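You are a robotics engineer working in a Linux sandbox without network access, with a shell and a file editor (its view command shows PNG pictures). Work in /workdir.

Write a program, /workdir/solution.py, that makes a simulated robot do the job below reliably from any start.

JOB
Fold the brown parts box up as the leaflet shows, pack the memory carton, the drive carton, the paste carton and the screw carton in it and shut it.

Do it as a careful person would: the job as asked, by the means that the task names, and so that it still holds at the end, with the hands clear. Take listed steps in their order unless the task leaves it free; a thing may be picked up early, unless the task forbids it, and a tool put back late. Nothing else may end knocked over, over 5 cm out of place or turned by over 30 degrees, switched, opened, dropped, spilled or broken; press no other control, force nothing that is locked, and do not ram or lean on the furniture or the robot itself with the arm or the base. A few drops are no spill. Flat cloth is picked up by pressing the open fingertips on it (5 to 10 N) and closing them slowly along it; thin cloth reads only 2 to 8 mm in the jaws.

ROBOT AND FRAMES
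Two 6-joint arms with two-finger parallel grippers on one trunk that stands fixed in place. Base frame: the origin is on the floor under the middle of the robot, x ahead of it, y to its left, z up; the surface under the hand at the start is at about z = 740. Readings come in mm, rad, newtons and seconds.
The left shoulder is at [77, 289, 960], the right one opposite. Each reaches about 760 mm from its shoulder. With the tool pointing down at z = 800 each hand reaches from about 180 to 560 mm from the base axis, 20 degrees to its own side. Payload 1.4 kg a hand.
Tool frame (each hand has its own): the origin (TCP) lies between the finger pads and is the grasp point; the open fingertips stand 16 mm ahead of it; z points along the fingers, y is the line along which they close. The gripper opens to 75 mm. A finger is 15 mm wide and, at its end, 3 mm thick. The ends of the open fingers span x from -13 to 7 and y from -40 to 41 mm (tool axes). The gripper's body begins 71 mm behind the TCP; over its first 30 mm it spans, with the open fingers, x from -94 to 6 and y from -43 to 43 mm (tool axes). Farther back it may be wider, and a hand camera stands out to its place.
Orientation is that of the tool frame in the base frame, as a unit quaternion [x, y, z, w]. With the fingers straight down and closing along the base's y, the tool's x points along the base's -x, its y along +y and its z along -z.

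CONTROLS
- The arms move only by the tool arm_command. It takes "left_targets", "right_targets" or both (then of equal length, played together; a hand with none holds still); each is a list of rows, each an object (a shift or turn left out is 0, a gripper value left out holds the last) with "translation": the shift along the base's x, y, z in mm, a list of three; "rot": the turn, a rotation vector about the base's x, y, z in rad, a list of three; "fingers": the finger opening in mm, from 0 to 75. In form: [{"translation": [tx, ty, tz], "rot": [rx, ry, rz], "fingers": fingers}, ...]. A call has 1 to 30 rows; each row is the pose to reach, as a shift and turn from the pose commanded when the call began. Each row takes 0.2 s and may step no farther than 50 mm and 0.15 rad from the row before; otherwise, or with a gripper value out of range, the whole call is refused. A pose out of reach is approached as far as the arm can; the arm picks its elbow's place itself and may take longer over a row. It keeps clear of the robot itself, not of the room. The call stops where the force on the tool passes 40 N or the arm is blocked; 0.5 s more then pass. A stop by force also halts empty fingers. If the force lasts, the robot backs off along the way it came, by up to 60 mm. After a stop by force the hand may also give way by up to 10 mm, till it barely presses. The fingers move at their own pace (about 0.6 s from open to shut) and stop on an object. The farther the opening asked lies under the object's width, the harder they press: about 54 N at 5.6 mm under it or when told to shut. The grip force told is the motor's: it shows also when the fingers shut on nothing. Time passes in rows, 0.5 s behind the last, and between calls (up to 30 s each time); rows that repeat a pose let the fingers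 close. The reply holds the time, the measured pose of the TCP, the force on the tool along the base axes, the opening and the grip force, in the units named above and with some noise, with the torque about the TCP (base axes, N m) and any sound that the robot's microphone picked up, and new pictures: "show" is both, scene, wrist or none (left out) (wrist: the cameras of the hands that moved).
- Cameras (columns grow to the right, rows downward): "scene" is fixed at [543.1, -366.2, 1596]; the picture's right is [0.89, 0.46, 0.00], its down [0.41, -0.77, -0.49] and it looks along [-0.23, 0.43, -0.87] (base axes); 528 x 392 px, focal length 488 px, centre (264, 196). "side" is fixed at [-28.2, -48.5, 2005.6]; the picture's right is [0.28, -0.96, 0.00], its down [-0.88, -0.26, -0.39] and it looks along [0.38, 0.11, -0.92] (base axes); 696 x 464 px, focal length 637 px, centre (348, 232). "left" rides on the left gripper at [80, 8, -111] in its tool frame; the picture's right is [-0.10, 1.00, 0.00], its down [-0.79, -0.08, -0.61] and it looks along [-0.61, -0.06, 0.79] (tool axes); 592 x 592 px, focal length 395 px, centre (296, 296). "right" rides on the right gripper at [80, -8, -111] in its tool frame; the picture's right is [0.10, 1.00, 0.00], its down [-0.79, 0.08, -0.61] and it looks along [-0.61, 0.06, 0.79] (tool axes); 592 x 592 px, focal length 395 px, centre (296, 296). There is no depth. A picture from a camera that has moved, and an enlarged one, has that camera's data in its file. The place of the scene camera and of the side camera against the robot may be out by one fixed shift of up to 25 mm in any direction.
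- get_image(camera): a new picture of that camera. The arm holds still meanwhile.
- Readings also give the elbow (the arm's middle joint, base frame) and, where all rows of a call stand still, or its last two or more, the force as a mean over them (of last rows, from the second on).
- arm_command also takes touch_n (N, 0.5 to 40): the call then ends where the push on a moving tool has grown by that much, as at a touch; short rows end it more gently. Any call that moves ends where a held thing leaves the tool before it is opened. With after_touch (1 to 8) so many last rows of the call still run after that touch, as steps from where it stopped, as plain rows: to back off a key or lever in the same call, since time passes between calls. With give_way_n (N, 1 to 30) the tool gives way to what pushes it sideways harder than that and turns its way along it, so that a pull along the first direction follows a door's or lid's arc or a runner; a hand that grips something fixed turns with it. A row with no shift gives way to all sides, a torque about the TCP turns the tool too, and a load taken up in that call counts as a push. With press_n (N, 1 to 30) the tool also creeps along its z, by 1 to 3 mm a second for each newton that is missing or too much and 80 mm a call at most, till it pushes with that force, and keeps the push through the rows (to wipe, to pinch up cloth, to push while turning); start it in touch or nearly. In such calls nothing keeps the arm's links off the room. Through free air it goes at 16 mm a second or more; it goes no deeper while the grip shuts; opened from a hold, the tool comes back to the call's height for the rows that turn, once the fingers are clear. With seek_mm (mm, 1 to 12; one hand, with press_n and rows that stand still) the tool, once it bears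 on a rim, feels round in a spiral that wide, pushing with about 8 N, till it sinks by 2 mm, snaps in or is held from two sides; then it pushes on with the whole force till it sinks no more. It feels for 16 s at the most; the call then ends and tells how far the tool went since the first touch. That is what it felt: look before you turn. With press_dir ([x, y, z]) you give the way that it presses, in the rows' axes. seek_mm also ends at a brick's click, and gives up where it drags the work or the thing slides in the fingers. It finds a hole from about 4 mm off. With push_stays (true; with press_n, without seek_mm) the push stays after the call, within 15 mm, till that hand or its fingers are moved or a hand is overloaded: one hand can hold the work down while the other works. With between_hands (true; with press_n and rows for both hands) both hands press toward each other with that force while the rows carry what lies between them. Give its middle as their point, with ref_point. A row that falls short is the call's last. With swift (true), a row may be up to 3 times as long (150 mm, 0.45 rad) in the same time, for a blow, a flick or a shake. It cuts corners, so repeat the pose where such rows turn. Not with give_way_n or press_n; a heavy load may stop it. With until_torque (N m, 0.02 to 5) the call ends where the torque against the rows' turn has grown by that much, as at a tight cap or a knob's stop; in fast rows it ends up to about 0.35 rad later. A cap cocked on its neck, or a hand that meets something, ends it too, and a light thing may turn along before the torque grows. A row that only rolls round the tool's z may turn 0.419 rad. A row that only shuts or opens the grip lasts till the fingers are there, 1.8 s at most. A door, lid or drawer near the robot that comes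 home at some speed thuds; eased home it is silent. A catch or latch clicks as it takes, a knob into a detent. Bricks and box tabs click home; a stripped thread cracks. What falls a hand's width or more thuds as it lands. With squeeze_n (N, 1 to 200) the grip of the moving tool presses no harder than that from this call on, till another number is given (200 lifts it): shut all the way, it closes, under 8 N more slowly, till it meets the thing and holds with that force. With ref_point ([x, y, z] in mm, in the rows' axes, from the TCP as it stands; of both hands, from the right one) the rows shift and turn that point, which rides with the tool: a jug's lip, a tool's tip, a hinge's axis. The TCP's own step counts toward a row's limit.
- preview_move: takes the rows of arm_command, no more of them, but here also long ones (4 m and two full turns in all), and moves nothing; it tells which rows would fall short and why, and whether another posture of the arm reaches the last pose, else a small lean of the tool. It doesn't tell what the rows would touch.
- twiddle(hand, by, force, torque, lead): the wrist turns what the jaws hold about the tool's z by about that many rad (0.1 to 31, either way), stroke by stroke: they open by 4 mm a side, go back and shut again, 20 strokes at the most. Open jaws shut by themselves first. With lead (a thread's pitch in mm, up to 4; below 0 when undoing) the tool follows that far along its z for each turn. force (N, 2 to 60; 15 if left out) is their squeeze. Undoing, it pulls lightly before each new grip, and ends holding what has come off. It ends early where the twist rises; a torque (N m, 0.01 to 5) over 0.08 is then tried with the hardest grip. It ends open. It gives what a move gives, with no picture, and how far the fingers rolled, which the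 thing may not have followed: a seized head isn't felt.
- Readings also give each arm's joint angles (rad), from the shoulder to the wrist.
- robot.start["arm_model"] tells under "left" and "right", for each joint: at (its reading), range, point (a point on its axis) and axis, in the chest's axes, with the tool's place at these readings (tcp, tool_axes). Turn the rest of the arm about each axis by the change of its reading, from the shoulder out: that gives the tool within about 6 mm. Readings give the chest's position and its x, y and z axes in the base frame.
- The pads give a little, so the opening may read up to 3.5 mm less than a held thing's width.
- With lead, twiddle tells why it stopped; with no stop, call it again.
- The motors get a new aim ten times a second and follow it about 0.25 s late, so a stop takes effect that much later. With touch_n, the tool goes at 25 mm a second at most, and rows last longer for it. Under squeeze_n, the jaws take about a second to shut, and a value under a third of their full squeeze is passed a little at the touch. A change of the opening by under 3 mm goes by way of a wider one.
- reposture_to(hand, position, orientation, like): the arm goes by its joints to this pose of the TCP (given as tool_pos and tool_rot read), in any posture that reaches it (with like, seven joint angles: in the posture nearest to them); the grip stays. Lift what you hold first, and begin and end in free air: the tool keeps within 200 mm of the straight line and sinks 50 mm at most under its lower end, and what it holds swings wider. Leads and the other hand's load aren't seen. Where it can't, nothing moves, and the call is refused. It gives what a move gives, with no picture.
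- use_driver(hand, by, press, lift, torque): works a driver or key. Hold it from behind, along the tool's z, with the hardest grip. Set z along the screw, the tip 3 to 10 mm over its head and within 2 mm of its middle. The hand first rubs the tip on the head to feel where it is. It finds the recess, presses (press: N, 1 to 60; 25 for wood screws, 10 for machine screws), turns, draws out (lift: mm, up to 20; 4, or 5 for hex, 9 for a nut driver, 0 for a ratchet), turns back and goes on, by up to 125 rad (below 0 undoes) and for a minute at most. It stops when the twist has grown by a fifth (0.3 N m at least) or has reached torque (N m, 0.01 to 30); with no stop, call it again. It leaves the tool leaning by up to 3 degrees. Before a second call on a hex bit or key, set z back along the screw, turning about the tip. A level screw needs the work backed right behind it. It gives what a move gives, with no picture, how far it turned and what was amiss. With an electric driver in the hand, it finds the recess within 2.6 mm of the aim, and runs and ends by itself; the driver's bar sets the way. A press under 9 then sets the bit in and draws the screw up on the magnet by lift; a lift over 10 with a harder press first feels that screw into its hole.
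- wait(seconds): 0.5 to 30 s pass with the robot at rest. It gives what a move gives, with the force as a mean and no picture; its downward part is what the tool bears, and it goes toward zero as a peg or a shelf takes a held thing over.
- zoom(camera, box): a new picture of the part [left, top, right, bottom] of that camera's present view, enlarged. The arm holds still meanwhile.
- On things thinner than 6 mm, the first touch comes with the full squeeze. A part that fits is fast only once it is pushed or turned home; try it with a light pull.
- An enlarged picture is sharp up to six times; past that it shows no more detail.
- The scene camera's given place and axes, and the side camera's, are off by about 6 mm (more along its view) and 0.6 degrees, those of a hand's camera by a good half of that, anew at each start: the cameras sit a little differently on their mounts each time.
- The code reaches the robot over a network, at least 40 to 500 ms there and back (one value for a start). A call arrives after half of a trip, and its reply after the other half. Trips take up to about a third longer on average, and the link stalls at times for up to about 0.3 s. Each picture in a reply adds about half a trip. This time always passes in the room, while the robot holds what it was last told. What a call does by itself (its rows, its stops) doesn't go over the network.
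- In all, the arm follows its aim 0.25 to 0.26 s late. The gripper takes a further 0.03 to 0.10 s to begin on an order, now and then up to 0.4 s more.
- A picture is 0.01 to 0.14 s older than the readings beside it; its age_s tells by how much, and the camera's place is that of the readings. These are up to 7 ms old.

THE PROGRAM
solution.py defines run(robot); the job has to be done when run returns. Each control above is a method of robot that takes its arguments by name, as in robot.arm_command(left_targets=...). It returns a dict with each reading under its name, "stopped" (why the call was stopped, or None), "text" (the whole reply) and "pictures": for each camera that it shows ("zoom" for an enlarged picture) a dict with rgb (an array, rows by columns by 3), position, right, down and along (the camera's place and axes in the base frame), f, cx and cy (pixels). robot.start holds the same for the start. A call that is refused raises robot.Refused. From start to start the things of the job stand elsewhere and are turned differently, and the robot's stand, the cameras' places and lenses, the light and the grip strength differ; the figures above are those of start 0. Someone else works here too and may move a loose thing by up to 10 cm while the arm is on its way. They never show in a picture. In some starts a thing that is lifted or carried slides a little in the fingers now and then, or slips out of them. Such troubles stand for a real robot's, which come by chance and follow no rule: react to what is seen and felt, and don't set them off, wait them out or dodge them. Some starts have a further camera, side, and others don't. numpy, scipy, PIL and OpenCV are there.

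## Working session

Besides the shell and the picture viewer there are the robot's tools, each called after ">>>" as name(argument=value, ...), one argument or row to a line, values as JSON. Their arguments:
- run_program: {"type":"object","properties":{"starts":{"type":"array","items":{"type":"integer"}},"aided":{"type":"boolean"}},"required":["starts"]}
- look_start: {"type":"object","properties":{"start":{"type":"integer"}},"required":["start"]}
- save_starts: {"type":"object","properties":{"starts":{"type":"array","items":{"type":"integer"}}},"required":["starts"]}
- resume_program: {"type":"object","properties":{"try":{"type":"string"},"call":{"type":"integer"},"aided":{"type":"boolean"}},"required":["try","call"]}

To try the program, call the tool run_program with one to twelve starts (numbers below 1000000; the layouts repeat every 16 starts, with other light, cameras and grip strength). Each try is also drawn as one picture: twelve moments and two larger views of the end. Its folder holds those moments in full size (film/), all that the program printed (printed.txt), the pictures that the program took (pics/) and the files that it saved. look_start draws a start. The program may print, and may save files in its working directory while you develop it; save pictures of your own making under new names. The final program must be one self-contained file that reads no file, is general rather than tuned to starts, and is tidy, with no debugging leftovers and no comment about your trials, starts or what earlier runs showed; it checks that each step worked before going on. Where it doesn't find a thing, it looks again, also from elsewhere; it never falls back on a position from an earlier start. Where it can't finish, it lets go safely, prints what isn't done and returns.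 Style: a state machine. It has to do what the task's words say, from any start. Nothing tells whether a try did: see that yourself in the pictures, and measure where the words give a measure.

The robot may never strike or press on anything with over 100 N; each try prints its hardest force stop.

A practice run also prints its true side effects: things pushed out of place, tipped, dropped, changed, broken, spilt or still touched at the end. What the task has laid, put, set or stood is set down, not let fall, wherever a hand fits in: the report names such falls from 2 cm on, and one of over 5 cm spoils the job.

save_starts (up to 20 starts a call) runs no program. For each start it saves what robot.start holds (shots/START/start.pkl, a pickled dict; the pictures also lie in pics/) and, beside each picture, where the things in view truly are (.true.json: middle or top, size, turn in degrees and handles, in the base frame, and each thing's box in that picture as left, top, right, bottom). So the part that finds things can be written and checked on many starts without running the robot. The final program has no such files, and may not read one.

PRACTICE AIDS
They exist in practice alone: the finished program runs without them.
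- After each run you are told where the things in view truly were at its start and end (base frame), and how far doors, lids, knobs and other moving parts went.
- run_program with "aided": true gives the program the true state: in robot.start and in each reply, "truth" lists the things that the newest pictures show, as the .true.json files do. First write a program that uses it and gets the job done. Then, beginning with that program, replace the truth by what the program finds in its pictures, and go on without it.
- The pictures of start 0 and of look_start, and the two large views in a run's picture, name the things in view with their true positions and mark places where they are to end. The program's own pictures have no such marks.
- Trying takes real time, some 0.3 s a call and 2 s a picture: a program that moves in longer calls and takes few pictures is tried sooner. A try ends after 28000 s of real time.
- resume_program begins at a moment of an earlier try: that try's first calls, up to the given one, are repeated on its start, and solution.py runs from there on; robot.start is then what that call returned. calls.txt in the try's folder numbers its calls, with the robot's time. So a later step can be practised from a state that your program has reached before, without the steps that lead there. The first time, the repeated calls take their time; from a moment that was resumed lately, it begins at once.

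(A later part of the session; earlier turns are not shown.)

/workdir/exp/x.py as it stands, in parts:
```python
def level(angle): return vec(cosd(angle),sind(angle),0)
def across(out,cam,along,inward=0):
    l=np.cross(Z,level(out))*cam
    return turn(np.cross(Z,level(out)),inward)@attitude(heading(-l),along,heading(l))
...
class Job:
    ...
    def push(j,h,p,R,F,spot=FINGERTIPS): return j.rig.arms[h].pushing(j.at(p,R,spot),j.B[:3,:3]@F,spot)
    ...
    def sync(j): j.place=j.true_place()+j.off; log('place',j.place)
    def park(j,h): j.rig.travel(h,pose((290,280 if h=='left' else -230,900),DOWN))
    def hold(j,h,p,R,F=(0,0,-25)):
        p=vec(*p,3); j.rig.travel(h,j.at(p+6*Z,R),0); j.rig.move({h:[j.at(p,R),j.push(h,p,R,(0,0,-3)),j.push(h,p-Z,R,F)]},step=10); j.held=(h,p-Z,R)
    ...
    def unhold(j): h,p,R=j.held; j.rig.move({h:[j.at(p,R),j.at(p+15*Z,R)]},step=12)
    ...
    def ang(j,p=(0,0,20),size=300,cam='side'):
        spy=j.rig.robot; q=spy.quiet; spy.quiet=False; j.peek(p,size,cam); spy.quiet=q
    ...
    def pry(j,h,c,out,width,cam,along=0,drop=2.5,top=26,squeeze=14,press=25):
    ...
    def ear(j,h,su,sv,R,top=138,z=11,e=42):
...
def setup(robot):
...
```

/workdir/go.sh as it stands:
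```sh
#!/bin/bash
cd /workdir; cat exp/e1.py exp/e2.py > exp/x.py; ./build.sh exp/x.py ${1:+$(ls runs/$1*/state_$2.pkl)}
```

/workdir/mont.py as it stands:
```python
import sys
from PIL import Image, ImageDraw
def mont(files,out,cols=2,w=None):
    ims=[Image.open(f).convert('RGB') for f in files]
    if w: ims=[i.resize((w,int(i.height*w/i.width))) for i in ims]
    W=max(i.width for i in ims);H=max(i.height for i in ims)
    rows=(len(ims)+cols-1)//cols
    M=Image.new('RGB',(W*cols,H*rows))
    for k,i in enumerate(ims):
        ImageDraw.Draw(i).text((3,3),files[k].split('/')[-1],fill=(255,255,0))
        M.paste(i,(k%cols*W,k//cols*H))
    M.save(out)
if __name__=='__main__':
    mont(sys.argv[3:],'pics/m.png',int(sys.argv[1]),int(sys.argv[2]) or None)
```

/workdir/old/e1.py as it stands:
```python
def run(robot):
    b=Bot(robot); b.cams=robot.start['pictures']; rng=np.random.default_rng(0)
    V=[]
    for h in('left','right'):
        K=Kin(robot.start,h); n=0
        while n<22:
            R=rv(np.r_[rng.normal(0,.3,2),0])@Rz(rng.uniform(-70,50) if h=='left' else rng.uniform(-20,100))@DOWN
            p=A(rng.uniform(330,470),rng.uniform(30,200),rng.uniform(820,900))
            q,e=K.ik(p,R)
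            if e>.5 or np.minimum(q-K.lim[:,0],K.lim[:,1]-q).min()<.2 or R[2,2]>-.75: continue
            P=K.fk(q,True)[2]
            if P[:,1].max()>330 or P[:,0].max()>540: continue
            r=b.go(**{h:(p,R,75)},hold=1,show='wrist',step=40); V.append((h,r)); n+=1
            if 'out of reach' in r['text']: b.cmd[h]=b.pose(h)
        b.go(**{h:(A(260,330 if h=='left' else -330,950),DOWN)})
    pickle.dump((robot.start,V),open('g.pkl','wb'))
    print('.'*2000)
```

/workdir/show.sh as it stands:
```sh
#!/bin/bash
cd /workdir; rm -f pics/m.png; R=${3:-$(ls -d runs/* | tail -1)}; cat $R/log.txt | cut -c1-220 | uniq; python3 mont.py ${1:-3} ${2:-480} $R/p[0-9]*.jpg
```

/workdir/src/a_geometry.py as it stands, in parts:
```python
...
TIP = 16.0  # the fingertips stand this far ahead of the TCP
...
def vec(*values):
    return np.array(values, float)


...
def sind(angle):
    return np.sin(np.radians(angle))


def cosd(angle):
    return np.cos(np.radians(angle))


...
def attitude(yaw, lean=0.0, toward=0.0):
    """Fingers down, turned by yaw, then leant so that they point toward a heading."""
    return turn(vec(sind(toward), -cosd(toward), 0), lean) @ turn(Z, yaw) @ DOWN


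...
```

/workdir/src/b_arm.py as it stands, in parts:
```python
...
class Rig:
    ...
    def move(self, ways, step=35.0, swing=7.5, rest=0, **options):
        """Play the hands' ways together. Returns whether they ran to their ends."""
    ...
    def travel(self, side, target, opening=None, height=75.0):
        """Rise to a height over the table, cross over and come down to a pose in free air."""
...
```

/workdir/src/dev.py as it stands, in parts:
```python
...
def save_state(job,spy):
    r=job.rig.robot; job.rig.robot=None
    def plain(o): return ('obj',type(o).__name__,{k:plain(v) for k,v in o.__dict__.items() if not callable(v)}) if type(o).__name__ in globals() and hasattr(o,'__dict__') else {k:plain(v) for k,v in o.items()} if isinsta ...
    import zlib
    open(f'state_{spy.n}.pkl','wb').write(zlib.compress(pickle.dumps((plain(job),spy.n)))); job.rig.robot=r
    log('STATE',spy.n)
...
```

```bash
cd /workdir; cat src/c_view.py src/d_box.py src/dev.py; cat build.sh lib.py
```

```text
# ---------------------------------------------------------------- pictures

def camera_pose(picture):
    axes = np.c_[picture["right"], picture["down"], picture["along"]]
    return pose(picture["position"], Rotation.from_matrix(axes).as_matrix())


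def gripper_solids(width):
    """Convex pieces of a gripper in its tool frame; the last two are its motor and its camera."""
    sections = ((16, -5, 3), (-8, -28, 7), (-36, -56, 18), (-48, -94, 23), (-62, -94, 23))
    solids = []
    for sign in (-1, 1):
        rings = [block((back, 6.5), (sign * width / 2, sign * (width / 2 + thick)), (z,))
                 for z, back, thick in sections]
        solids += [np.r_[a, b] for a, b in zip(rings, rings[1:])]
    reach = max(43, width / 2 + 23)
    return solids + [block((-94, 6), (-reach, reach), (-66, -57)), block((-94, 6), (-43, 43), (-82, -62)),
                     block((-74, -15), (-29, 29), (-185, -82)), block((-15, 100), (-20, 20), (-130, -100))]


class View:
    """A picture with the true pose of its camera."""

    def __init__(self, picture, where, side=None):
        self.rgb = picture["rgb"]
        self.pose = where
        self.side = side
        self.f = picture["f"]
        self.centre = vec(picture["cx"], picture["cy"]) - 0.5
        self.smooth = cv2.GaussianBlur(self.rgb.astype(np.float32), (0, 0), 0.7)
        red, _, blue = cv2.split(self.smooth)
        self.brown = (red - blue) / (red + blue + 20)
        self.clear = np.ones(self.rgb.shape[:2], np.uint8)

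    def project(self, points):
        """Pixels and depths of world points."""
        return self.project_local(apply(inverse(self.pose), points))

    def project_local(self, points):
        depth = points[..., 2]
        return self.centre + self.f * points[..., :2] / np.maximum(depth, 5.0)[..., None], depth

    def on_level(self, pixels, z):
        """The world points at height z that these pixels show."""
        pixels = (np.asarray(pixels, float) - self.centre) / self.f
        rays = np.concatenate([pixels, np.ones_like(pixels[..., :1])], -1) @ self.pose[:3, :3].T
        return self.pose[:3, 3] + rays * ((z - self.pose[2, 3]) / np.minimum(rays[..., 2:], -1e-3))

    def hide_robot(self, arms):
        """Mark the pixels that the arms cover."""
        for side, arm in arms.items():
            own, tool = side == self.side, arm.actual
            solids = [apply(tool, solid) for solid in gripper_solids(arm.width)]
            if own:
                solids = solids[:-2]
            else:
                joints = arm.skeleton(arm.joints(tool))[0]
                ball = block((-32, 32), (-32, 32), (-32, 32))
                solids += [np.r_[a + ball, b + ball] for a, b in zip(joints, joints[1:])]
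            for solid in solids:
                pixels, depth = self.project(solid)
                if (depth > 15).sum() > 2:
                    hull = cv2.convexHull(np.clip(pixels[depth > 15], -9000, 9000).astype(np.int32))
                    cv2.fillConvexPoly(self.clear, hull, 0)
                    rim = (4 if own else 8) * self.f / max(depth.mean(), 100)
                    cv2.polylines(self.clear, [hull], True, 0, int(rim) + 1)

    @staticmethod
    def sample(image, pixels, border=cv2.BORDER_REPLICATE):
        grid = np.asarray(pixels, np.float32)
        flat = grid.reshape(len(grid), -1, 2)
        values = cv2.remap(image, flat[..., 0], flat[..., 1], cv2.INTER_LINEAR, borderMode=border)
        return values.reshape(grid.shape[:-1] + image.shape[2:])

    def shows(self, points):
        pixels, depth = self.project(points)
        return (depth > 25) & (self.sample(self.clear, pixels, cv2.BORDER_CONSTANT) > 0)

    def from_above(self, image, xs, ys, z):
        """An image laid out on a level grid (rows along y), and where the grid is in view."""
        grid = np.stack([*np.meshgrid(xs, ys), np.full((len(ys), len(xs)), z)], -1)
        return self.sample(image, self.project(grid)[0]), self.shows(grid)


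# ---------------------------------------------------------------- the box

CARD = 3.0  # thickness of the board


def mirrored(half):
    return half + [(-u, v) for u, v in reversed(half)]


def die_cut():
    """The panels as name: (parent, point on the crease, axis that folds it up, outline).

    The box frame has its origin under the middle of the floor, x toward the right side and
    y toward the lid.
    """
    panels = {
        "floor": (None, None, None, mirrored([(86.7, -71.5), (86.7, 71.5)])),
        "front wall": ("floor", (0, -71.5), -X, mirrored([(86.2, -120.5), (86.2, -71.5)])),
        "wall top": ("front wall", (0, -120.5), -X, mirrored([(82.5, -127.5), (82.5, -120.5)])),
        "inner wall": ("wall top", (0, -127.5), -X, mirrored(
            [(29, -172.7), (31, -175.8), (63, -175.8), (65, -172.7), (80.5, -172.7), (82.5, -127.5)])),
        "back wall": ("floor", (0, 71.5), X, mirrored([(86.4, 71.5), (86.4, 121)])),
        "lid": ("back wall", (0, 121), X, mirrored([(81.5, 121), (81.5, 253)])),
        "lid flap": ("lid", (0, 253), X, mirrored([(76.5, 253), (65.5, 294)])),
    }
    for side, s in (("left", -1), ("right", 1)):
        ear = [(89.5, 68), (134, 68), (134, 104.5), (123.5, 125), (89.5, 125)]
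        wing = [(81.5, 128), (92, 131), (101, 138.5), (113, 153), (122.5, 173), (122.5, 231), (81.5, 246)]
        for name, parent, crease, axis, outline in (
                ("side", "floor", (86.7, 0), -s * Y, [(86.7, -68), (135.5, -68), (135.5, 68), (86.7, 68)]),
                ("front ear", side + " side", (0, -68), -X, [(u, -v) for u, v in reversed(ear)]),
                ("back ear", side + " side", (0, 68), X, ear),
                ("lid wing", "lid", (81.5, 0), -s * Y, wing)):
            panels[f"{side} {name}"] = (parent, (s * crease[0], crease[1]), axis,
                                        [(s * u, v) for u, v in outline[::s]])
    return panels


PANELS = die_cut()
SLOTS = [[(a, -62), (b, -62), (b, -66.5), (a, -66.5)] for a, b in ((29, 65.5), (-65.5, -29))]


def cut_edges(spacing=4.0):
    """Points along the blank's cut edges: place, outward normal and panel of each."""
    points, normals, owners = [], [], []
    for name, (_, _, _, outline) in PANELS.items():
        creases = [(vec(*at), axis[:2]) for other, (parent, at, axis, _) in PANELS.items()
                   if parent and name in (other, parent)]
        for ring in [outline] + (SLOTS if name == "floor" else []):
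            for a, b in zip(np.array(ring, float), np.roll(np.array(ring, float), -1, 0)):
                length, along = np.linalg.norm(b - a), unit(b - a)
                out = vec(along[1], -along[0])
                if length < 8 or any(abs(out @ axis) + abs((a - at) @ out) < 0.01 for at, axis in creases):
                    continue
                for distance in np.linspace(3, length - 3, max(2, int(length / spacing))):
                    points.append((*(a + distance * along), 0))
                    normals.append((*out, 0))
                    owners.append(name)
    return np.array(points), np.array(normals), np.array(owners)


EDGE_POINTS, EDGE_NORMALS, EDGE_OWNERS = cut_edges()


def panel_poses(angles):
    """For each panel, the pose that takes its points on the flat blank into the box frame."""
    poses = {"floor": np.eye(4)}
    for name, (parent, crease, axis, _) in PANELS.items():
        if parent:
            fold = from_rotvec(axis * np.radians(angles.get(name, 0.0)))
            poses[name] = poses[parent] @ about((*crease, CARD / 2), fold)
    return poses


def match_blank(view, centre, reach, yaws, cell=4.0):
    """Where the flat blank's outline fits a picture best: (score, x, y, yaw)."""
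    half = int(330 / cell)
    span = np.arange(-half - int(reach / cell), half + int(reach / cell) + 1) * cell
    brown, seen = view.from_above(view.brown, centre[0] + span, centre[1] + span, TABLE_Z + CARD)
    brown = cv2.GaussianBlur(np.clip(brown, -0.1, 0.3), (0, 0), 1.5)
    seen = cv2.erode(seen.astype(np.uint8), np.ones((5, 5), np.uint8))
    slope = np.dstack([cv2.Sobel(brown, cv2.CV_32F, 1, 0), cv2.Sobel(brown, cv2.CV_32F, 0, 1)])
    slope *= seen[..., None]
    best = (-np.inf,)
    for yaw in yaws:
        shape = np.zeros((2 * half + 1,) * 2, np.float32)
        for _, _, _, outline in PANELS.values():
            corners = np.array(outline) @ turn(Z, yaw)[:2, :2].T / cell + half
            cv2.fillPoly(shape, [np.round(corners).astype(np.int32)], 1.0)
        pattern = np.dstack([cv2.Sobel(shape, cv2.CV_32F, 1, 0), cv2.Sobel(shape, cv2.CV_32F, 0, 1)])
        _, score, _, (column, row) = cv2.minMaxLoc(cv2.matchTemplate(slope, pattern, cv2.TM_CCORR))
        best = max(best, (score, centre[0] + span[column + half], centre[1] + span[row + half], yaw))
    return best


def sight_blank(view, guess, searches=(24, 16, 12, 8, 6, 4, 4)):
    """Fit the flat blank's edges. Returns its pose in the camera's frame, the weight matrix of
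    that pose (for a nudge of the camera) and how many edge points agree with it."""
    seen = inverse(view.pose) @ guess
    for search in searches:
        points = EDGE_POINTS.copy()
        points[((inverse(seen)[:3, 3] - points) * EDGE_NORMALS).sum(1) < 0, 2] = CARD
        local = apply(seen, points)
        pixels, depth = view.project_local(local)
        along = view.project_local(apply(seen, points + np.cross(EDGE_NORMALS, Z)))[0] - pixels
        across = unit(np.c_[along[:, 1], -along[:, 0]])
        steps = np.arange(-search - 1, search + 1.1, 0.5)
        profile = view.sample(view.brown, pixels[:, None] + steps[:, None] * across[:, None])
        drop, steps = profile[:, :-4] - profile[:, 4:], steps[2:-2]
        pick = (drop * (1 - 0.4 * np.abs(steps) / search)).argmax(1)
        found = pixels + across * steps[pick, None]
        use = ((depth > 30) & (drop[np.arange(len(pick)), pick] > 0.06)
               & (view.sample(view.clear, found, cv2.BORDER_CONSTANT) > 0))
        if use.sum() < 20:
            return seen, np.zeros((6, 6)), 0

        def misses(six):
            moved = view.project_local(apply(nudge(six), local[use]))[0]
            return ((moved - found[use]) * across[use]).sum(1)

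        six = np.zeros(6)
        for _ in range(5):
            miss, slope = jacobian(misses, six)
            weighted = slope.T / (1 + (6 * miss / search) ** 2)
            six -= np.linalg.solve(weighted @ slope + 0.02 * np.eye(6), weighted @ miss)
        seen = nudge(six) @ seen
    good = np.abs(miss) < 1.2
    spread = 4 * np.linalg.inv(slope[good].T @ slope[good] + 1e-4 * np.eye(6))
    spread += np.diag(vec(0.8, 0.8, 0.8, 0.2, 0.2, 0.2) ** 2)
    return seen, np.linalg.cholesky(np.linalg.inv(spread)).T, int(good.sum())


def finger_peaks(width):
    """The points of the two fingers that stand highest in the hand's picture."""
    return block((4.5,), (-width / 2 - 2, width / 2 + 2), (17.0,))


def sight_fingers(arm, views):
    """The rays to the open fingers' peaks, which stay dark in all pictures, or None."""
    light = np.max([view.smooth[..., 0] for view in views], axis=0)
    view, peaks = views[0], []
    expected = view.project_local(apply(inverse(arm.mount), finger_peaks(arm.width)))[0]
    for pixel in expected:
        corner = np.round(pixel - (45, 40)).astype(int)
        patch = light[corner[1]:corner[1] + 85, corner[0]:corner[0] + 90]
        behind, finger = np.median(patch[:40]), np.percentile(patch[-12:], 6)
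        dark = (patch < 0.45 * behind + 0.55 * finger).astype(np.uint8)
        _, labels, stats, _ = cv2.connectedComponentsWithStats(dark)
        if behind < 1.4 * finger or len(stats) < 2:
            return None
        rows, columns = np.nonzero(labels == 1 + stats[1:, cv2.CC_STAT_AREA].argmax())
        peaks.append(corner + vec(columns[rows <= rows.min() + 2].mean(), rows.min() - 0.5))
    shifts = peaks - expected
    if np.abs(shifts).max() > 34 or (np.abs(shifts[0] - shifts[1]) > (36, 7)).any():
        return None
    return (peaks - view.centre) / view.f


def calibrate(arms, sightings, fingers, touches, place):
    """Find both arms' errors and the flat blank's place from what the hands saw and felt."""
    count = len(Arm.SPREAD)

    def split(x):
        return {side: x[3 + i * count:3 + (i + 1) * count] * Arm.SPREAD for i, side in enumerate(HANDS)}

    def misses(x):
        errors, blank, out = split(x), on_table(*x[:3]), [x[3:], (x[:3] - place) / 100]
        for side, arm in arms.items():
            out.append((arm.true_pose(arm.joints(arm.home), errors[side]) - arm.home)[:3, 3] / 5)
        for side, width, rays in fingers:
            peaks = apply(inverse(arms[side].mount @ nudge(errors[side][9:15])), finger_peaks(width))
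            out.append((peaks[:, :2] / peaks[:, 2:] - rays).ravel() / vec(0.002, 0.005, 0.002, 0.005))
        for side, q in touches:
            out.append([(lowest_tip(arms[side].true_pose(q, errors[side])) - TABLE_Z - CARD) / 0.5])
        for side, q, seen, weight in sightings:
            arm, error = arms[side], errors[side]
            gap = inverse(arm.true_pose(q, error) @ arm.mount @ nudge(error[9:15])) @ blank @ inverse(seen)
            out.append(weight @ np.r_[gap[:3, 3], np.degrees(cv2.Rodrigues(gap[:3, :3])[0].ravel())])
        return np.concatenate(out)

    x = np.concatenate([place] + [arms[side].errors / Arm.SPREAD for side in HANDS])
    first = len(x) + 6 + 4 * len(fingers) + len(touches)
    for tolerance in (100, 10, 4, 4):
        miss, slope = jacobian(misses, x)
        size = np.linalg.norm(miss[first:].reshape(-1, 6), axis=1)
        weighted = slope.T * np.r_[np.ones(first), np.repeat(1 / (1 + (size / tolerance) ** 2), 6)]
        x = x - np.linalg.solve(weighted @ slope, weighted @ miss)
    for side, errors in split(x).items():
        arms[side].errors = errors
    return x[:3], np.r_[size, miss[len(x) + 6:first]]


# ---- development helpers
import pickle, base64, traceback, time
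from scipy.optimize import nnls
np.set_printoptions(precision=1, suppress=True, linewidth=200)
LOG=open('log.txt','w')
def log(*a): print(*a,file=LOG,flush=True)
SHORT={'left side':'LS','right side':'RS','left front ear':'LF','right front ear':'RF','left back ear':'LB','right back ear':'RB','front wall':'FW','wall top':'WT','inner wall':'IW','back wall':'BW','lid':'LID','lid flap':'FL','left lid wing':'LW','right lid wing':'RW'}
def _cyl(a,b,r):
    z=unit(b-a);x=unit(np.cross(z,[.3,.5,.8]));y=np.cross(z,x);t=np.arange(10)*36
    c=r*(cosd(t)[:,None]*x+sind(t)[:,None]*y); return np.r_[a+c,b+c]
def _solids(a,q,w):
    P,T=a.skeleton(q); g=gripper_solids(w); n=vec(math.sin(q[0]),math.cos(q[0]),0); d=unit(P[3]-P[2]); x5=-np.cross(n,d); p5=P[3]+39.5*x5
    return {'f1':apply(T,np.concatenate(g[:4])),'f2':apply(T,np.concatenate(g[4:8])),'body':apply(T,g[9]),
     'mot':_cyl(apply(T,(-44.5,0,-82)),apply(T,(-44.5,0,-190)),29),'j5':_cyl(p5-5*x5,p5+55*x5,32),'j4':_cyl(P[2]-35*n,P[2]+35*n,31),
     'br':np.r_[_cyl(p5-5*x5,p5+20*x5,30),_cyl(P[2]-30*n,P[2]+30*n,25)],'fore':_cyl(P[1],P[2],36),'cam':_cyl(apply(T,(-15,0,-112)),apply(T,(95,0,-118)),12)}
def _dist(A,B):
    M=np.r_[np.c_[A.T,-B.T],[np.r_[np.ones(len(A)),np.zeros(len(B))]*1e4],[np.r_[np.zeros(len(A)),np.ones(len(B))]*1e4]]; c=A.mean(0); M[:3,:len(A)]-=c[:,None]; M[:3,len(A):]+=c[:,None]
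    return nnls(M,vec(0,0,0,1e4,1e4))[1]
def _gap(SA,SB):
    c=sorted((np.linalg.norm(A[:,None]-B[None],axis=2).min()-(100 if 'fore' in (a,b) else 0),a,b) for a,A in SA.items() for b,B in SB.items())[:24]
    return min((round(_dist(SA[a],SB[b])),a,b) for _,a,b in c)
def _felt(a,cmd,rd):
    q=a.joints(rd); w=1/vec(1,1.2,1,.1,.1,.05)
    return np.linalg.lstsq(a.slopes(q,FINGERTIPS).T/1000*w[:,None],(a.joints(cmd)-q)*a.STIFFNESS*w*vec(1,1,1,1,1,1),rcond=None)[0]
def _i(v): return '('+','.join(f'{x:.0f}' for x in v)+')'
def _f(v): return '('+','.join(f'{x:.1f}' for x in v)+')'
class Spy:
    def __init__(s,robot): s.r=robot; s.start=robot.start; s.Refused=robot.Refused; s.n=0; s.truth={}; s.rig=None; s.box=None; s.quiet=False
    def __getattr__(s,name):
        def call(**kw):
            r=getattr(s.r,name)(**kw); s.n+=1; s.last=r
            if name=='arm_command':
                for h in HANDS:
                    if h+'_targets' in kw and s.rig and not s.quiet:
                        a=s.rig.arms[h]; w=kw[h+'_targets'][-1]; c=pose(a.commanded[:3,3]+w['translation'],from_rotvec(w['rot'])@a.commanded[:3,:3])
                        rd=pose(r[h+'_tool_pos'],Rotation.from_quat(r[h+'_tool_rot']).as_matrix())
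                        t=apply(a.true_pose(a.joints(rd)),(0,0,TIP))
                        if s.box: t=apply(inverse(s.box()),t)
                        log(f" #{s.n} {r['clock']:.0f}s {h[0]} tip{_f(t)} lag{_i(rd[:3,3]-c[:3,3])} F{_i(r[h+'_force'])} g{r[h+'_grip_width']}")
                for l in r['text'].split('\n'):
                    if not l.startswith(('clock','left_','right_','chest','left joints','right joints','hardest','stops so')): log(f'   !#{s.n}',l[:170])
            if r.get('pictures') and r.get('truth'):
                for t in r['truth']: s.truth[t['name'].replace('brown parts box ','')]=t
                now={t['name'][16:]:t['now'] for t in r['truth'] if 'now' in t}
                if not s.quiet: log(f' #{s.n} T',*[f"{v}={now[k]:.0f}" for k,v in SHORT.items() if abs(now.get(k,0))>1.5],*[_i(t['centre']+[t['yaw'],t['tilt']]) for t in r['truth'] if t['name']=='brown parts box'])
            return r
        return call
    def peek(s,cam,c,P,size):
        d=np.asarray(P,float)-c['position']; z=d@c['along']
        x=c['cx']+c['f']*(d@c['right'])/z; y=c['cy']+c['f']*(d@c['down'])/z; w=size*c['f']/z/2; hh=w*c['cy']/c['cx']
        r=s.zoom(camera=cam,box=[max(0,int(x-w)),max(0,int(y-hh)),int(min(2*c['cx'],x+w)),int(min(2*c['cy'],y+hh))])
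        cv2.imwrite(f'p{s.n:03d}.jpg',r['pictures']['zoom']['rgb'][...,::-1]); return r
def save_state(job,spy):
    r=job.rig.robot; job.rig.robot=None
    def plain(o): return ('obj',type(o).__name__,{k:plain(v) for k,v in o.__dict__.items() if not callable(v)}) if type(o).__name__ in globals() and hasattr(o,'__dict__') else {k:plain(v) for k,v in o.items()} if isinstance(o,dict) else [plain(v) for v in o] if isinstance(o,list) else ('zeros',o.shape) if isinstance(o,np.ndarray) and o.ndim==3 and o.size>1e5 else o
    import zlib
    open(f'state_{spy.n}.pkl','wb').write(zlib.compress(pickle.dumps((plain(job),spy.n)))); job.rig.robot=r
    log('STATE',spy.n)
def load_state(spy):
    def build(o):
        if isinstance(o,tuple) and len(o)==3 and isinstance(o[0],str) and o[0]=='obj':
            x=object.__new__(globals()[o[1]]); x.__dict__.update({k:build(v) for k,v in o[2].items()}); return x
        if isinstance(o,tuple) and len(o)==2 and isinstance(o[0],str) and o[0]=='zeros': return np.zeros(o[1],np.uint8)
        return {k:build(v) for k,v in o.items()} if isinstance(o,dict) else [build(v) for v in o] if isinstance(o,list) else o
    import zlib
    d,spy.n=pickle.loads(zlib.decompress(base64.b64decode(STATE))); job=build(d); job.rig.robot=spy; spy.rig=job.rig
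    return job
#!/bin/bash
# build.sh experiment.py [state.pkl]
cd /workdir
cat src/[a-z]_*.py src/dev.py > solution.py
if [ -n "$2" ]; then echo "STATE='$(base64 -w0 $2)'" >> solution.py; else echo "STATE=None" >> solution.py; fi
cat $1 >> solution.py
python3 -m py_compile solution.py
import glob,pickle
for _f_ in sorted(glob.glob('/workdir/src/[a-z]_*.py'))+['/workdir/src/dev.py']: exec(compile(open(_f_).read().replace("open('log.txt','w')","__import__('sys').stdout"),_f_,'exec'))
def start(i): return pickle.load(open(f'/workdir/shots/{i}/start.pkl','rb'))
__all__=[k for k in globals() if not k.startswith('__')]
```

View /workdir/start0/pics/000_side.png

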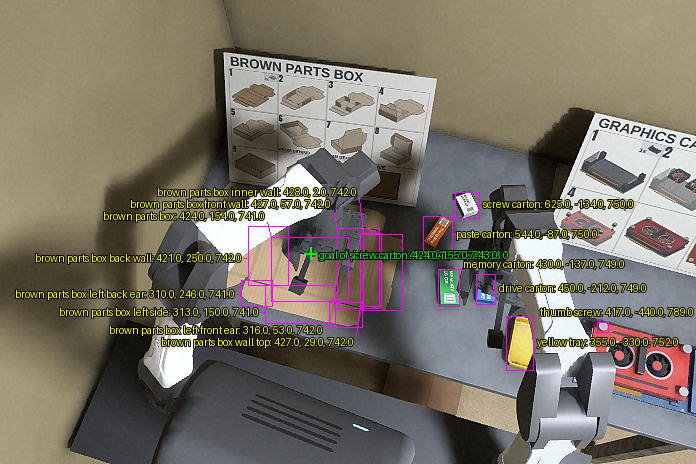

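```bash
cd /workdir; ./show.sh 3 480 runs/050_start3 | tail -40; cat srch.py | head -60
```

```text
dz -0.9 [  -1.8 -139.    70.9] 6.2
 #219 T LS=77 RS=75 LF=81 RF=80 LB=79 RB=78 FW=60 WT=8 IW=7 (442,148,741,0,0)
 #221 T LS=77 RS=75 LF=75 RF=76 LB=79 RB=78 FW=31 (442,148,741,0,0)
 #223 T LS=77 RS=75 LF=75 RF=76 LB=79 RB=78 FW=31 (442,148,741,0,0)
place [439.9 148.2  -0.5]
STATE 224
 #225 422s r tip(2.2,-205.5,26.5) lag(-0,0,2) F(-0,-0,2) g50.2
 #226 426s r tip(1.6,-61.2,79.7) lag(-0,-10,1) F(-4,-9,3) g50.1
 #227 T LS=76 RS=74 LF=115 RF=109 LB=79 RB=78 FW=96 WT=33 IW=13 (442,148,741,0,0)
 #228 427s r tip(0.0,-52.9,61.9) lag(4,-4,16) F(-6,-9,19) g49.8
 #229 T LS=76 RS=76 LF=118 RF=119 LB=79 RB=78 FW=96 WT=41 IW=32 (442,148,741,0,0)
 #230 428s r tip(-0.9,-58.6,47.2) lag(13,9,31) F(-5,-5,36) g49.8
 #231 T LS=77 RS=77 LF=119 RF=120 LB=79 RB=78 FW=96 WT=38 IW=40 (442,148,741,0,0)
 #232 431s r tip(3.1,-47.9,47.7) lag(3,1,22) F(-9,-4,31) g0.0
 #233 T LS=80 RS=79 LF=122 RF=124 LB=79 RB=78 FW=95 WT=47 IW=34 (442,148,741,0,0)
 #234 434s r tip(2.3,-69.6,69.6) lag(2,-2,-0) F(0,-2,-2) g30.1
 #235 437s r tip(-145.8,-378.7,141.8) lag(1,1,-2) F(3,1,0) g30.1
 #236 T LS=81 RS=81 LF=78 RF=77 LB=79 RB=78 FW=44 WT=20 (443,148,741,0,0)
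place [440.9 148.2  -0.5]
STATE 237
from lib import *
import itertools,sys
st=start(4); A={h:Arm(h,st) for h in HANDS}
def across(out,cam,along,inward=0):
    # closing axis along 'out'; cam=+1: camera to the left of out ; along: lean so tips point toward camera side (+)
    o=vec(cosd(out),sind(out),0); l=np.cross(Z,o)*cam
    return turn(np.cross(Z,o),inward)@attitude(heading(-l),along,heading(l))
def foldq(arm,B,c,out,w,R,top=170):
    o=vec(cosd(out),sind(out),0); Q=[];room=9
    spot=(0,np.sign((R@Y)@o)*(w+2)/2,TIP)
    for a in (0,45,90,130,top):
        r=w-10*min(1,a/90); t=-o*sind(a)+Z*cosd(a); F=4*t if a>50 else -5*o
        T=B@tip_at(c+r*(o*cosd(a)+Z*sind(a)),R,spot); P=arm.pushing(T,B[:3,:3]@F,spot)
        room=min(room,arm.room(T),arm.room(P)); Q.append(_solids(arm,arm.joints(P),50))
    return room,Q
def holdq(arm,B,p,R,f=22):
    T=B@tip_at(p,R); P=arm.pushing(T,(0,0,-f)); S=_solids(arm,arm.joints(T),0)
    low=min(v[:,2].min() for k,v in S.items() if k not in('f1','f2'))-740
    return min(arm.room(T),arm.room(P)),[S,_solids(arm,arm.joints(P),0)],low
def gap(Q1,Q2): return min(_gap(a,b) for a in Q1 for b in Q2)
if __name__=='__main__':
  for yaw in (-10,0,10):
    Bs=[on_table(x,150,yaw) for x in (370,435)]
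    for name,c,out in (('LS',vec(-86.7,30,0),180),('RS',vec(86.7,30,0),0)):
        print(yaw,name,[(cam,al,[round(foldq(A['left'],B,c,out,49,across(out,cam,al,3))[0],2) for B in Bs]) for cam in(-1,1) for al in(-30,-15,0,15,30) if min(foldq(A['left'],B,c,out,49,across(out,cam,al,3))[0] for B in Bs)>0].__repr__().replace('np.float64',''))
    for name,c,out in (('IW',vec(0,-127,0),-90),('FW',vec(0,-45,20),-90)):
        print(yaw,name,[(cam,al,[round(foldq(A['right'],B,c,out,49,across(out,cam,al,3),130)[0],2) for B in Bs]) for cam in(-1,1) for al in(-45,-30,-15,0,15,30) if min(foldq(A['right'],B,c,out,49,across(out,cam,al,3),130)[0] for B in Bs)>0].__repr__().replace('np.float64',''))
    print('hold',[(le,to,[round(float(holdq(A['right'],B,(0,-40,3),attitude(to,le,to))[0]),2) for B in Bs]) for le in (20,30,40) for to in (50,80)])
```

View /workdir/pics/m.png

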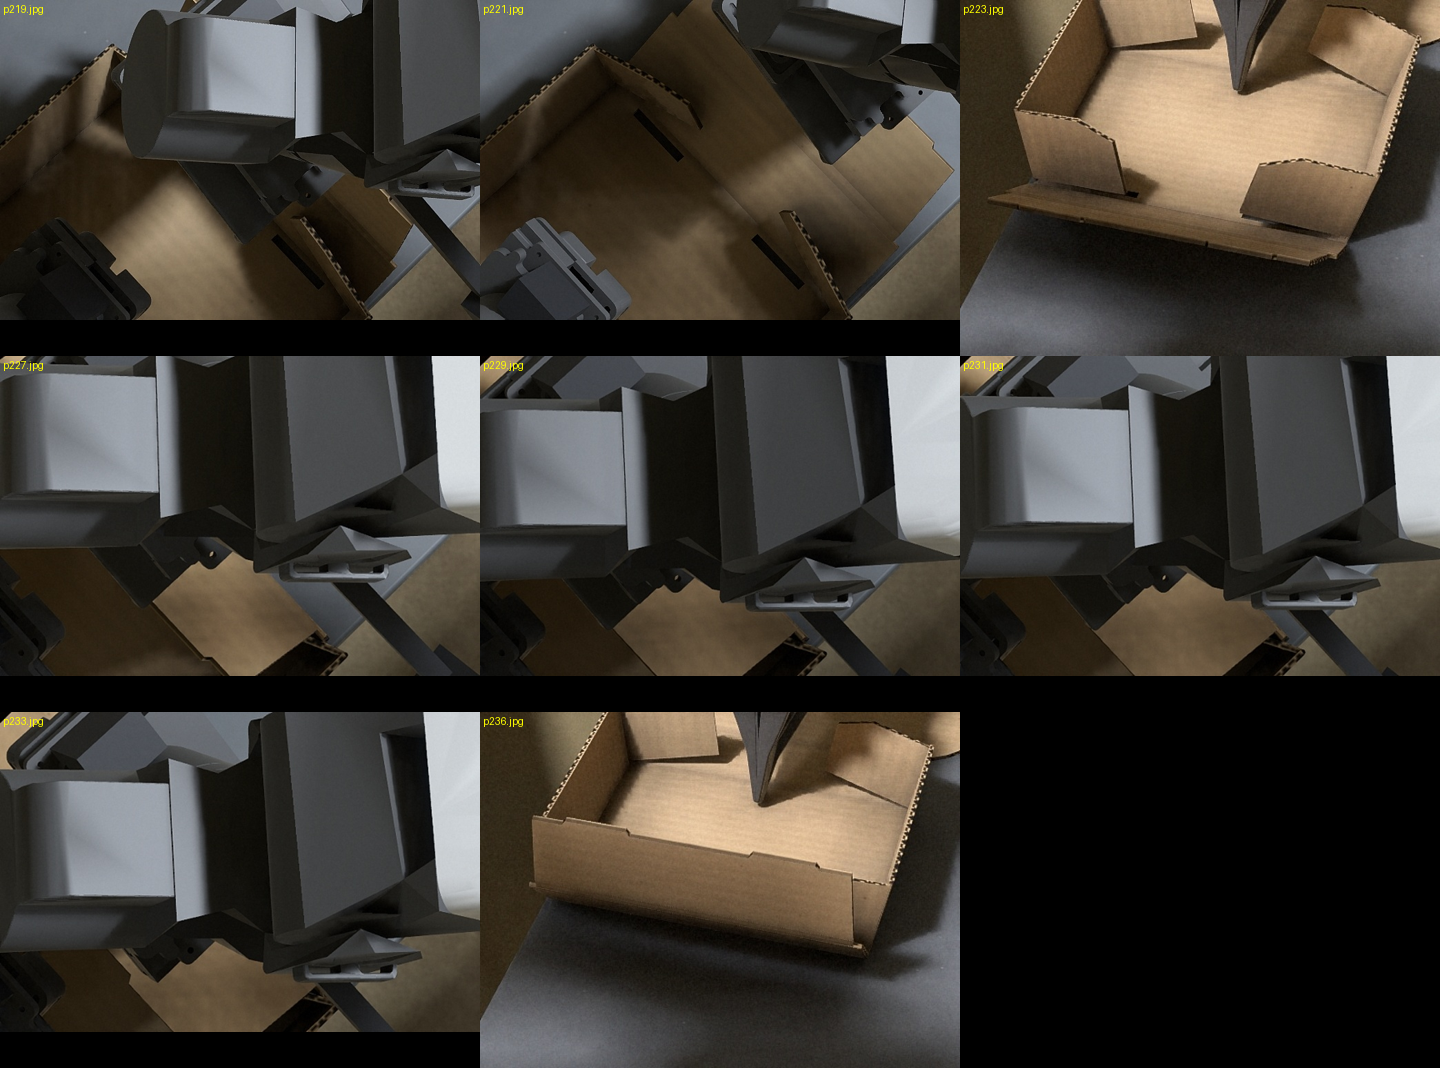

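```bash
cd /workdir; for r in 039 041 046 047 048 049; do echo == $r; grep -E " T |STATE" runs/${r}_start3/log.txt | cut -c1-120; done; ls -la --time-style=full-iso runs/050_start3 | head; tail -3 runs/050_start3/calls.txt | cut -c1-200
```

```text
== 039
 #93 T LS=139 LF=-8 LB=-8 (445,148,741,0,0)
 #95 T LS=72 (445,148,741,0,0)
 #97 T LS=140 LF=-9 LB=-9 (445,148,741,0,0)
 #100 T LS=80 (445,148,741,0,0)
 #102 T LS=139 LF=-8 LB=-8 (445,148,741,0,0)
 #105 T LS=83 (446,148,741,-1,0)
 #107 T LS=143 LF=-16 LB=-16 (446,148,741,-1,0)
 #109 T LS=84 LF=-5 LB=-5 (446,148,741,-1,0)
 #111 T LS=144 LF=-19 LB=-19 (446,148,741,-1,0)
 #114 T LS=86 LF=-11 LB=-11 (446,148,741,-1,0)
STATE 118
 #125 T LS=86 RS=6 LF=-11 (445,149,741,0,0)
 #127 T LS=86 RS=6 LF=-11 (445,149,741,0,0)
 #129 T LS=86 LF=-11 (445,149,741,0,0)
 #134 T LS=86 RS=13 LF=-11 (443,150,742,1,0)
 #136 T LS=86 RS=13 LF=-11 (443,150,742,2,0)
 #138 T LS=86 LF=-11 (443,150,741,2,0)
 #143 T LS=86 LF=-11 (442,151,741,3,0)
 #145 T LS=86 LF=-11 (442,151,741,3,0)
 #147 T LS=86 LF=-11 (442,151,741,3,0)
== 041
 #123 T LS=86 RS=23 LB=-11 (449,149,741,-1,0)
 #126 T LS=86 RS=6 LB=-11 (443,149,741,-1,0)
 #138 T LS=86 RS=139 LF=-11 RF=-9 LB=-11 RB=-9 (442,149,741,0,0)
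 #140 T LS=86 RS=81 LF=-11 (442,149,741,0,0)
STATE 144
== 046
 #149 T LS=87 LF=-11 LB=37 (442,148,741,0,0)
 #152 T LS=80 RS=81 LF=-11 LB=140 (442,148,741,0,0)
 #156 T LS=80 RS=87 LF=-11 RB=36 (442,148,741,0,0)
 #159 T LS=80 RS=75 LF=-11 LB=79 RB=137 (442,148,741,0,0)
STATE 164
 #169 T LS=84 RS=75 LF=34 LB=79 RB=78 (442,148,741,0,0)
 #172 T LS=80 RS=75 LF=133 LB=79 RB=78 (442,148,741,0,0)
 #176 T LS=80 RS=84 RF=35 LB=79 RB=78 (442,148,741,0,0)
 #179 T LS=80 RS=77 LF=75 RF=133 LB=79 RB=78 (442,148,741,0,0)
STATE 182
 #190 T LS=80 RS=77 LF=75 RF=76 LB=79 RB=78 (442,148,741,0,0)
 #192 T LS=80 RS=77 LF=75 RF=76 LB=79 RB=78 (442,148,741,0,0)
 #194 T LS=80 RS=77 LF=75 RF=76 LB=79 RB=78 (442,148,741,0,0)
STATE 195
== 047
== 048
 #190 T LS=80 RS=77 LF=75 RF=76 LB=79 RB=78 (442,148,741,0,0)
 #192 T LS=80 RS=77 LF=75 RF=76 LB=79 RB=78 (442,148,741,0,0)
 #194 T LS=80 RS=77 LF=75 RF=76 LB=79 RB=78 (442,148,741,0,0)
STATE 195
 #198 T LS=80 RS=77 LF=75 RF=76 LB=79 RB=78 (442,148,741,0,0)
 #200 T LS=80 RS=77 LF=75 RF=76 LB=79 RB=78 (442,148,741,0,0)
 #202 T LS=80 RS=77 LF=75 RF=76 LB=79 RB=78 (442,148,741,0,0)
 #204 T LS=80 RS=77 LF=75 RF=76 LB=79 RB=78 (442,148,741,0,0)
 #207 T LS=80 RS=77 LF=75 RF=76 LB=79 RB=78 (442,147,741,0,0)
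STATE 208
== 049
 #191 T LS=80 RS=77 LF=75 RF=82 LB=79 RB=78 WT=13 IW=13 (442,148,741,0,0)
 #194 T LS=80 RS=78 LF=75 RF=76 LB=79 RB=78 (442,148,742,0,0)
STATE 198
 #206 T LS=80 RS=78 LF=75 RF=76 LB=79 RB=78 FW=7 (442,148,741,0,0)
 #208 T LS=80 RS=78 LF=75 RF=76 LB=79 RB=78 FW=7 (442,148,741,0,0)
 #210 T LS=80 RS=78 LF=75 RF=76 LB=79 RB=78 FW=7 (442,148,741,0,0)
STATE 211
 #214 T LS=80 RS=78 LF=75 RF=76 LB=79 RB=78 FW=7 (442,148,741,0,0)
 #216 T LS=80 RS=78 LF=75 RF=76 LB=79 RB=78 FW=7 (442,148,741,0,0)
 #218 T LS=80 RS=78 LF=75 RF=76 LB=79 RB=78 FW=7 (442,148,741,0,0)
 #220 T LS=80 RS=78 LF=75 RF=76 LB=79 RB=78 FW=7 (442,148,741,0,0)
 #223 T LS=80 RS=78 LF=75 RF=76 LB=79 RB=78 FW=7 (442,148,741,0,0)
STATE 224
total 1744
drwxr-xr-x  4 agent agent    4096 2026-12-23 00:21:14.003314135 +0000 .
drwxr-xr-x 55 agent agent    4096 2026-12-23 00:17:35.923304937 +0000 ..
-rw-r--r--  1 agent agent    5085 1970-01-01 00:00:00.000000000 +0000 calls.txt
drwxr-xr-x  2 agent agent    4096 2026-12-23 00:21:13.995314135 +0000 film
-rw-r--r--  1 agent agent 1081518 1970-01-01 00:00:00.000000000 +0000 film.png
-rw-r--r--  1 agent agent    1169 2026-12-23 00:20:28.483312215 +0000 log.txt
-rw-r--r--  1 agent agent   76251 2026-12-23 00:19:29.405642137 +0000 p219.jpg
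-rw-r--r--  1 agent agent   74769 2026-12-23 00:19:37.195310052 +0000 p221.jpg
-rw-r--r--  1 agent agent   64477 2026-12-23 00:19:44.159859150 +0000 p223.jpg
235 437.1 s arm_command
236 437.1 s zoom
237 437.2 s get_image
```

```bash
cd /workdir
cat > exp/e2.py <<'E'
def run(robot):
    j,spy=setup(robot); rig=j.rig; spy.quiet=True
    j.hold('right',(30,-50),attitude(20,45,90),(0,0,-15))
    h='left'; o=level(180); R=across(180,1,30,6); w=55; s=np.sign((R@Y)@o); c=vec(-86.7,30,1.5)
    spot=(5*np.sign(-(R@X)[2].round(2)),s*w/2,TIP)
    def arc(t,f,r=41):
        rad=o*cosd(t)+Z*sind(t); tan=-o*sind(t)+Z*cosd(t)
        return j.push(h,c+r*rad-1.5*tan,R,tan*f,spot)
    rig.travel(h,arc(70,0),w)
    for top,f in ((148,20),(153,28),(158,35)):
        spy.quiet=False
        rig.move({h:[arc(t,3) for t in (90,105,120,130)]+[arc(138,8),arc(top,f)]},step=12)
        rig.robot.wait(seconds=5); j.ang(c,260)
        rig.move({h:[arc(138,6),arc(130,2)]+[arc(t,0) for t in (115,100,85,70)]},step=16)
        j.ang(c,260)
E
./go.sh 039 118
```

```text
(no output)
```

>>> resume_program(
  try="039_start3",
  call=118,
  aided=true,
)

```text
start 3: the program ran to its end; ended at 247 s after 18 calls; force stops 1, the hardest at 42 N; side effects: parcel is still touched; picture: runs/051_start3/film.png
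truly, at the start (base frame, mm): brown parts box middle [459.0, 149.0, 741.0], turned -1.0 degrees; memory carton middle [562.0, -151.0, 749.0], turned 95.0 degrees; brown parts box inside top [459.0, 151.0, 743.0], turned -1.0 degrees; drive carton middle [674.0, -203.0, 749.0], turned 27.0 degrees; paste carton middle [597.0, -272.0, 750.0], turned 3.0 degrees; screw carton middle [416.0, -141.0, 750.0], turned 48.0 degrees; yellow tray middle [455.0, -330.0, 752.0], turned -90.0 degrees; brown parts box left side middle [347.0, 151.0, 741.0], turned to -0.0 degrees (shut 90.0, open 0.0); brown parts box left front ear middle [346.0, 53.0, 741.0], turned to -0.0 degrees (shut 90.0, open 0.0); thumb screw middle [433.0, -440.0, 789.0], turned -90.0 degrees; brown parts box left back ear middle [349.0, 247.0, 741.0], turned to 0.0 degrees (shut 90.0, open 0.0); brown parts box front wall middle [457.0, 53.0, 741.0], turned to -0.0 degrees (shut 90.0, open 0.0); thumb screw middle [517.0, -440.0, 789.0], turned -90.0 degrees; brown parts box inner wall middle [457.0, -2.0, 741.0], turned to 0.0 degrees (shut 90.0, open 0.0); brown parts box wall top middle [457.0, 25.0, 741.0], turned to -0.0 degrees (shut 90.0, open 0.0); cracked fan middle [565.0, -335.0, 747.0], turned -82.0 degrees
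truly, at the end (base frame, mm): brown parts box middle [467.0, 148.0, 741.0], turned -3.0 degrees; memory carton middle [562.0, -151.0, 749.0], turned 95.0 degrees; brown parts box inside top [467.0, 150.0, 743.0], turned -3.0 degrees; drive carton middle [674.0, -203.0, 749.0], turned 27.0 degrees; paste carton middle [597.0, -272.0, 750.0], turned 3.0 degrees; screw carton middle [416.0, -141.0, 750.0], turned 48.0 degrees; brown parts box front wall middle [462.0, 52.0, 742.0], turned to 0.1 degrees (shut 90.0, open 0.0); brown parts box left side middle [380.0, 153.0, 766.0], turned to 89.0 degrees (shut 90.0, open 0.0); brown parts box wall top middle [460.0, 24.0, 742.0], turned to 0.1 degrees (shut 90.0, open 0.0); brown parts box left back ear middle [380.0, 249.0, 766.0], turned to -11.9 degrees (shut 90.0, open 0.0); brown parts box inner wall middle [459.0, -3.0, 742.0], turned to -0.0 degrees (shut 90.0, open 0.0); brown parts box right front ear middle [573.0, 45.0, 742.0], turned to 0.5 degrees (shut 90.0, open 0.0); brown parts box left front ear middle [366.0, 58.0, 766.0], turned to -18.6 degrees (shut 90.0, open 0.0); brown parts box right side middle [578.0, 142.0, 742.0], turned to 0.1 degrees (shut 90.0, open 0.0); brown parts box back wall middle [473.0, 245.0, 742.0], turned to 0.0 degrees (shut 90.0, open 0.0); brown parts box left lid wing middle [378.0, 344.0, 742.0], turned to 0.0 degrees (shut 90.0, open 0.0)
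truly, parts that move: brown parts box left side turns from 90 (shut) to 0 (open) degrees: -0 at the start, -0 to 149.3 on the way, 89 at the end; brown parts box left front ear turns from 90 (shut) to 0 (open) degrees: -0 at the start, -38.7 to -0 on the way, -18.6 at the end; brown parts box left back ear turns from 90 (shut) to 0 (open) degrees: 0 at the start, -28.2 to 0 on the way, -11.9 at the end; brown parts box front wall turns from 90 (shut) to 0 (open) degrees: -0 at the start, -0 to 0.2 on the way, 0.1 at the end; brown parts box inner wall turns from 90 (shut) to 0 (open) degrees: 0 at the start, 0 to 0 on the way, -0 at the end; brown parts box wall top turns from 90 (shut) to 0 (open) degrees: -0 at the start, -0 to 0.1 on the way, 0.1 at the end; brown parts box left lid wing turns from 90 (shut) to 0 (open) degrees: -0 at the start, -0 to -0 on the way, 0 at the end; brown parts box back wall turns from 90 (shut) to 0 (open) degrees: -0 at the start, -0 to 0.2 on the way, 0 at the end
```

```bash
cd /workdir; ./show.sh
```

```text
 #122 216s l tip(-19.8,30.3,28.5) lag(-36,-18,11) F(-14,2,17) g56.0
 #124 T LS=148 LF=-34 LB=-28 (447,148,741,-1,0)
 #125 224s l tip(-74.9,25.3,45.0) lag(0,-0,0) F(0,1,-4) g55.2
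 #126 T LS=88 LF=-17 LB=-13 (447,148,741,-1,0)
 #127 227s l tip(-17.1,31.0,26.8) lag(-44,-29,19) F(-15,2,34) g56.0
 #129 T LS=149 LF=-39 LB=-28 (447,148,741,-1,0)
 #130 236s l tip(-75.9,24.6,44.6) lag(-1,-1,-0) F(4,1,-3) g55.2
 #131 T LS=89 LF=-20 LB=-13 (447,148,741,-1,0)
 #132 239s l tip(-27.9,22.8,32.1) lag(-58,-47,35) F(0,1,3) g55.4
   !#132 stopped in row 14 (left hand): the force on the tool passed its limit at 42 N (the readings are from after the stop); the commanded pose is now the measured one
 #134 T LS=129 LF=-19 LB=-12 (464,147,741,-1,0)
 #135 247s l tip(-66.8,32.2,38.2) lag(8,6,-6) F(4,0,-2) g55.2
 #136 T LS=89 LF=-19 LB=-12 (467,148,741,-3,0)
```

```bash
cd /workdir
cat > exp/e2.py <<'E'
def press(j,c,out,R,top=148,f=19):
    rig=j.rig; h='left'; o=level(out); w=55; s=np.sign((R@Y)@o); c=vec(*c,1.5)
    spot=(5*np.sign(-(R@X)[2].round(2)),s*w/2,TIP)
    def arc(t,f,r=41):
        rad=o*cosd(t)+Z*sind(t); tan=-o*sind(t)+Z*cosd(t)
        return j.push(h,c+r*rad-1.5*tan,R,tan*f,spot)
    rig.travel(h,arc(66,0),w)
    rig.move({h:[arc(t,3) for t in (90,105,120,130)]+[arc(138,8),arc(top,f)]},step=12)
    rig.robot.wait(seconds=8); j.ang(c,260)
    rig.move({h:[arc(138,6),arc(130,2)]+[arc(t,0) for t in (115,100,85,70)]},step=16)
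def run(robot):
    j,spy=setup(robot); rig=j.rig; spy.quiet=True
    j.pry('left',(0,-130.5),-90,42.2,-1,top=30); j.park('left'); j.ang((0,-100,0),300,'scene'); j.sync()
    j.hold('right',(30,-50),attitude(20,45,90),(0,0,-22)); press(j,(-86.7,30),180,across(180,1,30,6)); j.park('left'); j.unhold()
    j.hold('right',(-30,-50),attitude(20,45,90),(0,0,-22)); j.sync(); press(j,(86.7,40),0,across(0,1,-30,6)); j.park('left'); j.sync(); save_state(j,spy)
    j.ear('left',-1,1,attitude(60,25,-75),top=158); j.ear('left',1,1,attitude(75,30,-85),top=158,e=48)
    j.park('left'); j.unhold(); j.park('right'); j.ang((0,0,20),300,'scene'); j.sync(); save_state(j,spy)
    j.hold('left',(0,52),attitude(-90,35,-90),(0,0,-22))
    j.ear('right',-1,-1,attitude(-40,32,90),top=160); j.ear('right',1,-1,attitude(-60,25,60),top=160,e=48)
    j.park('right'); j.ang((0,0,20),300,'scene'); j.sync(); save_state(j,spy)
E
./go.sh 041 144
```

```text
(no output)
```

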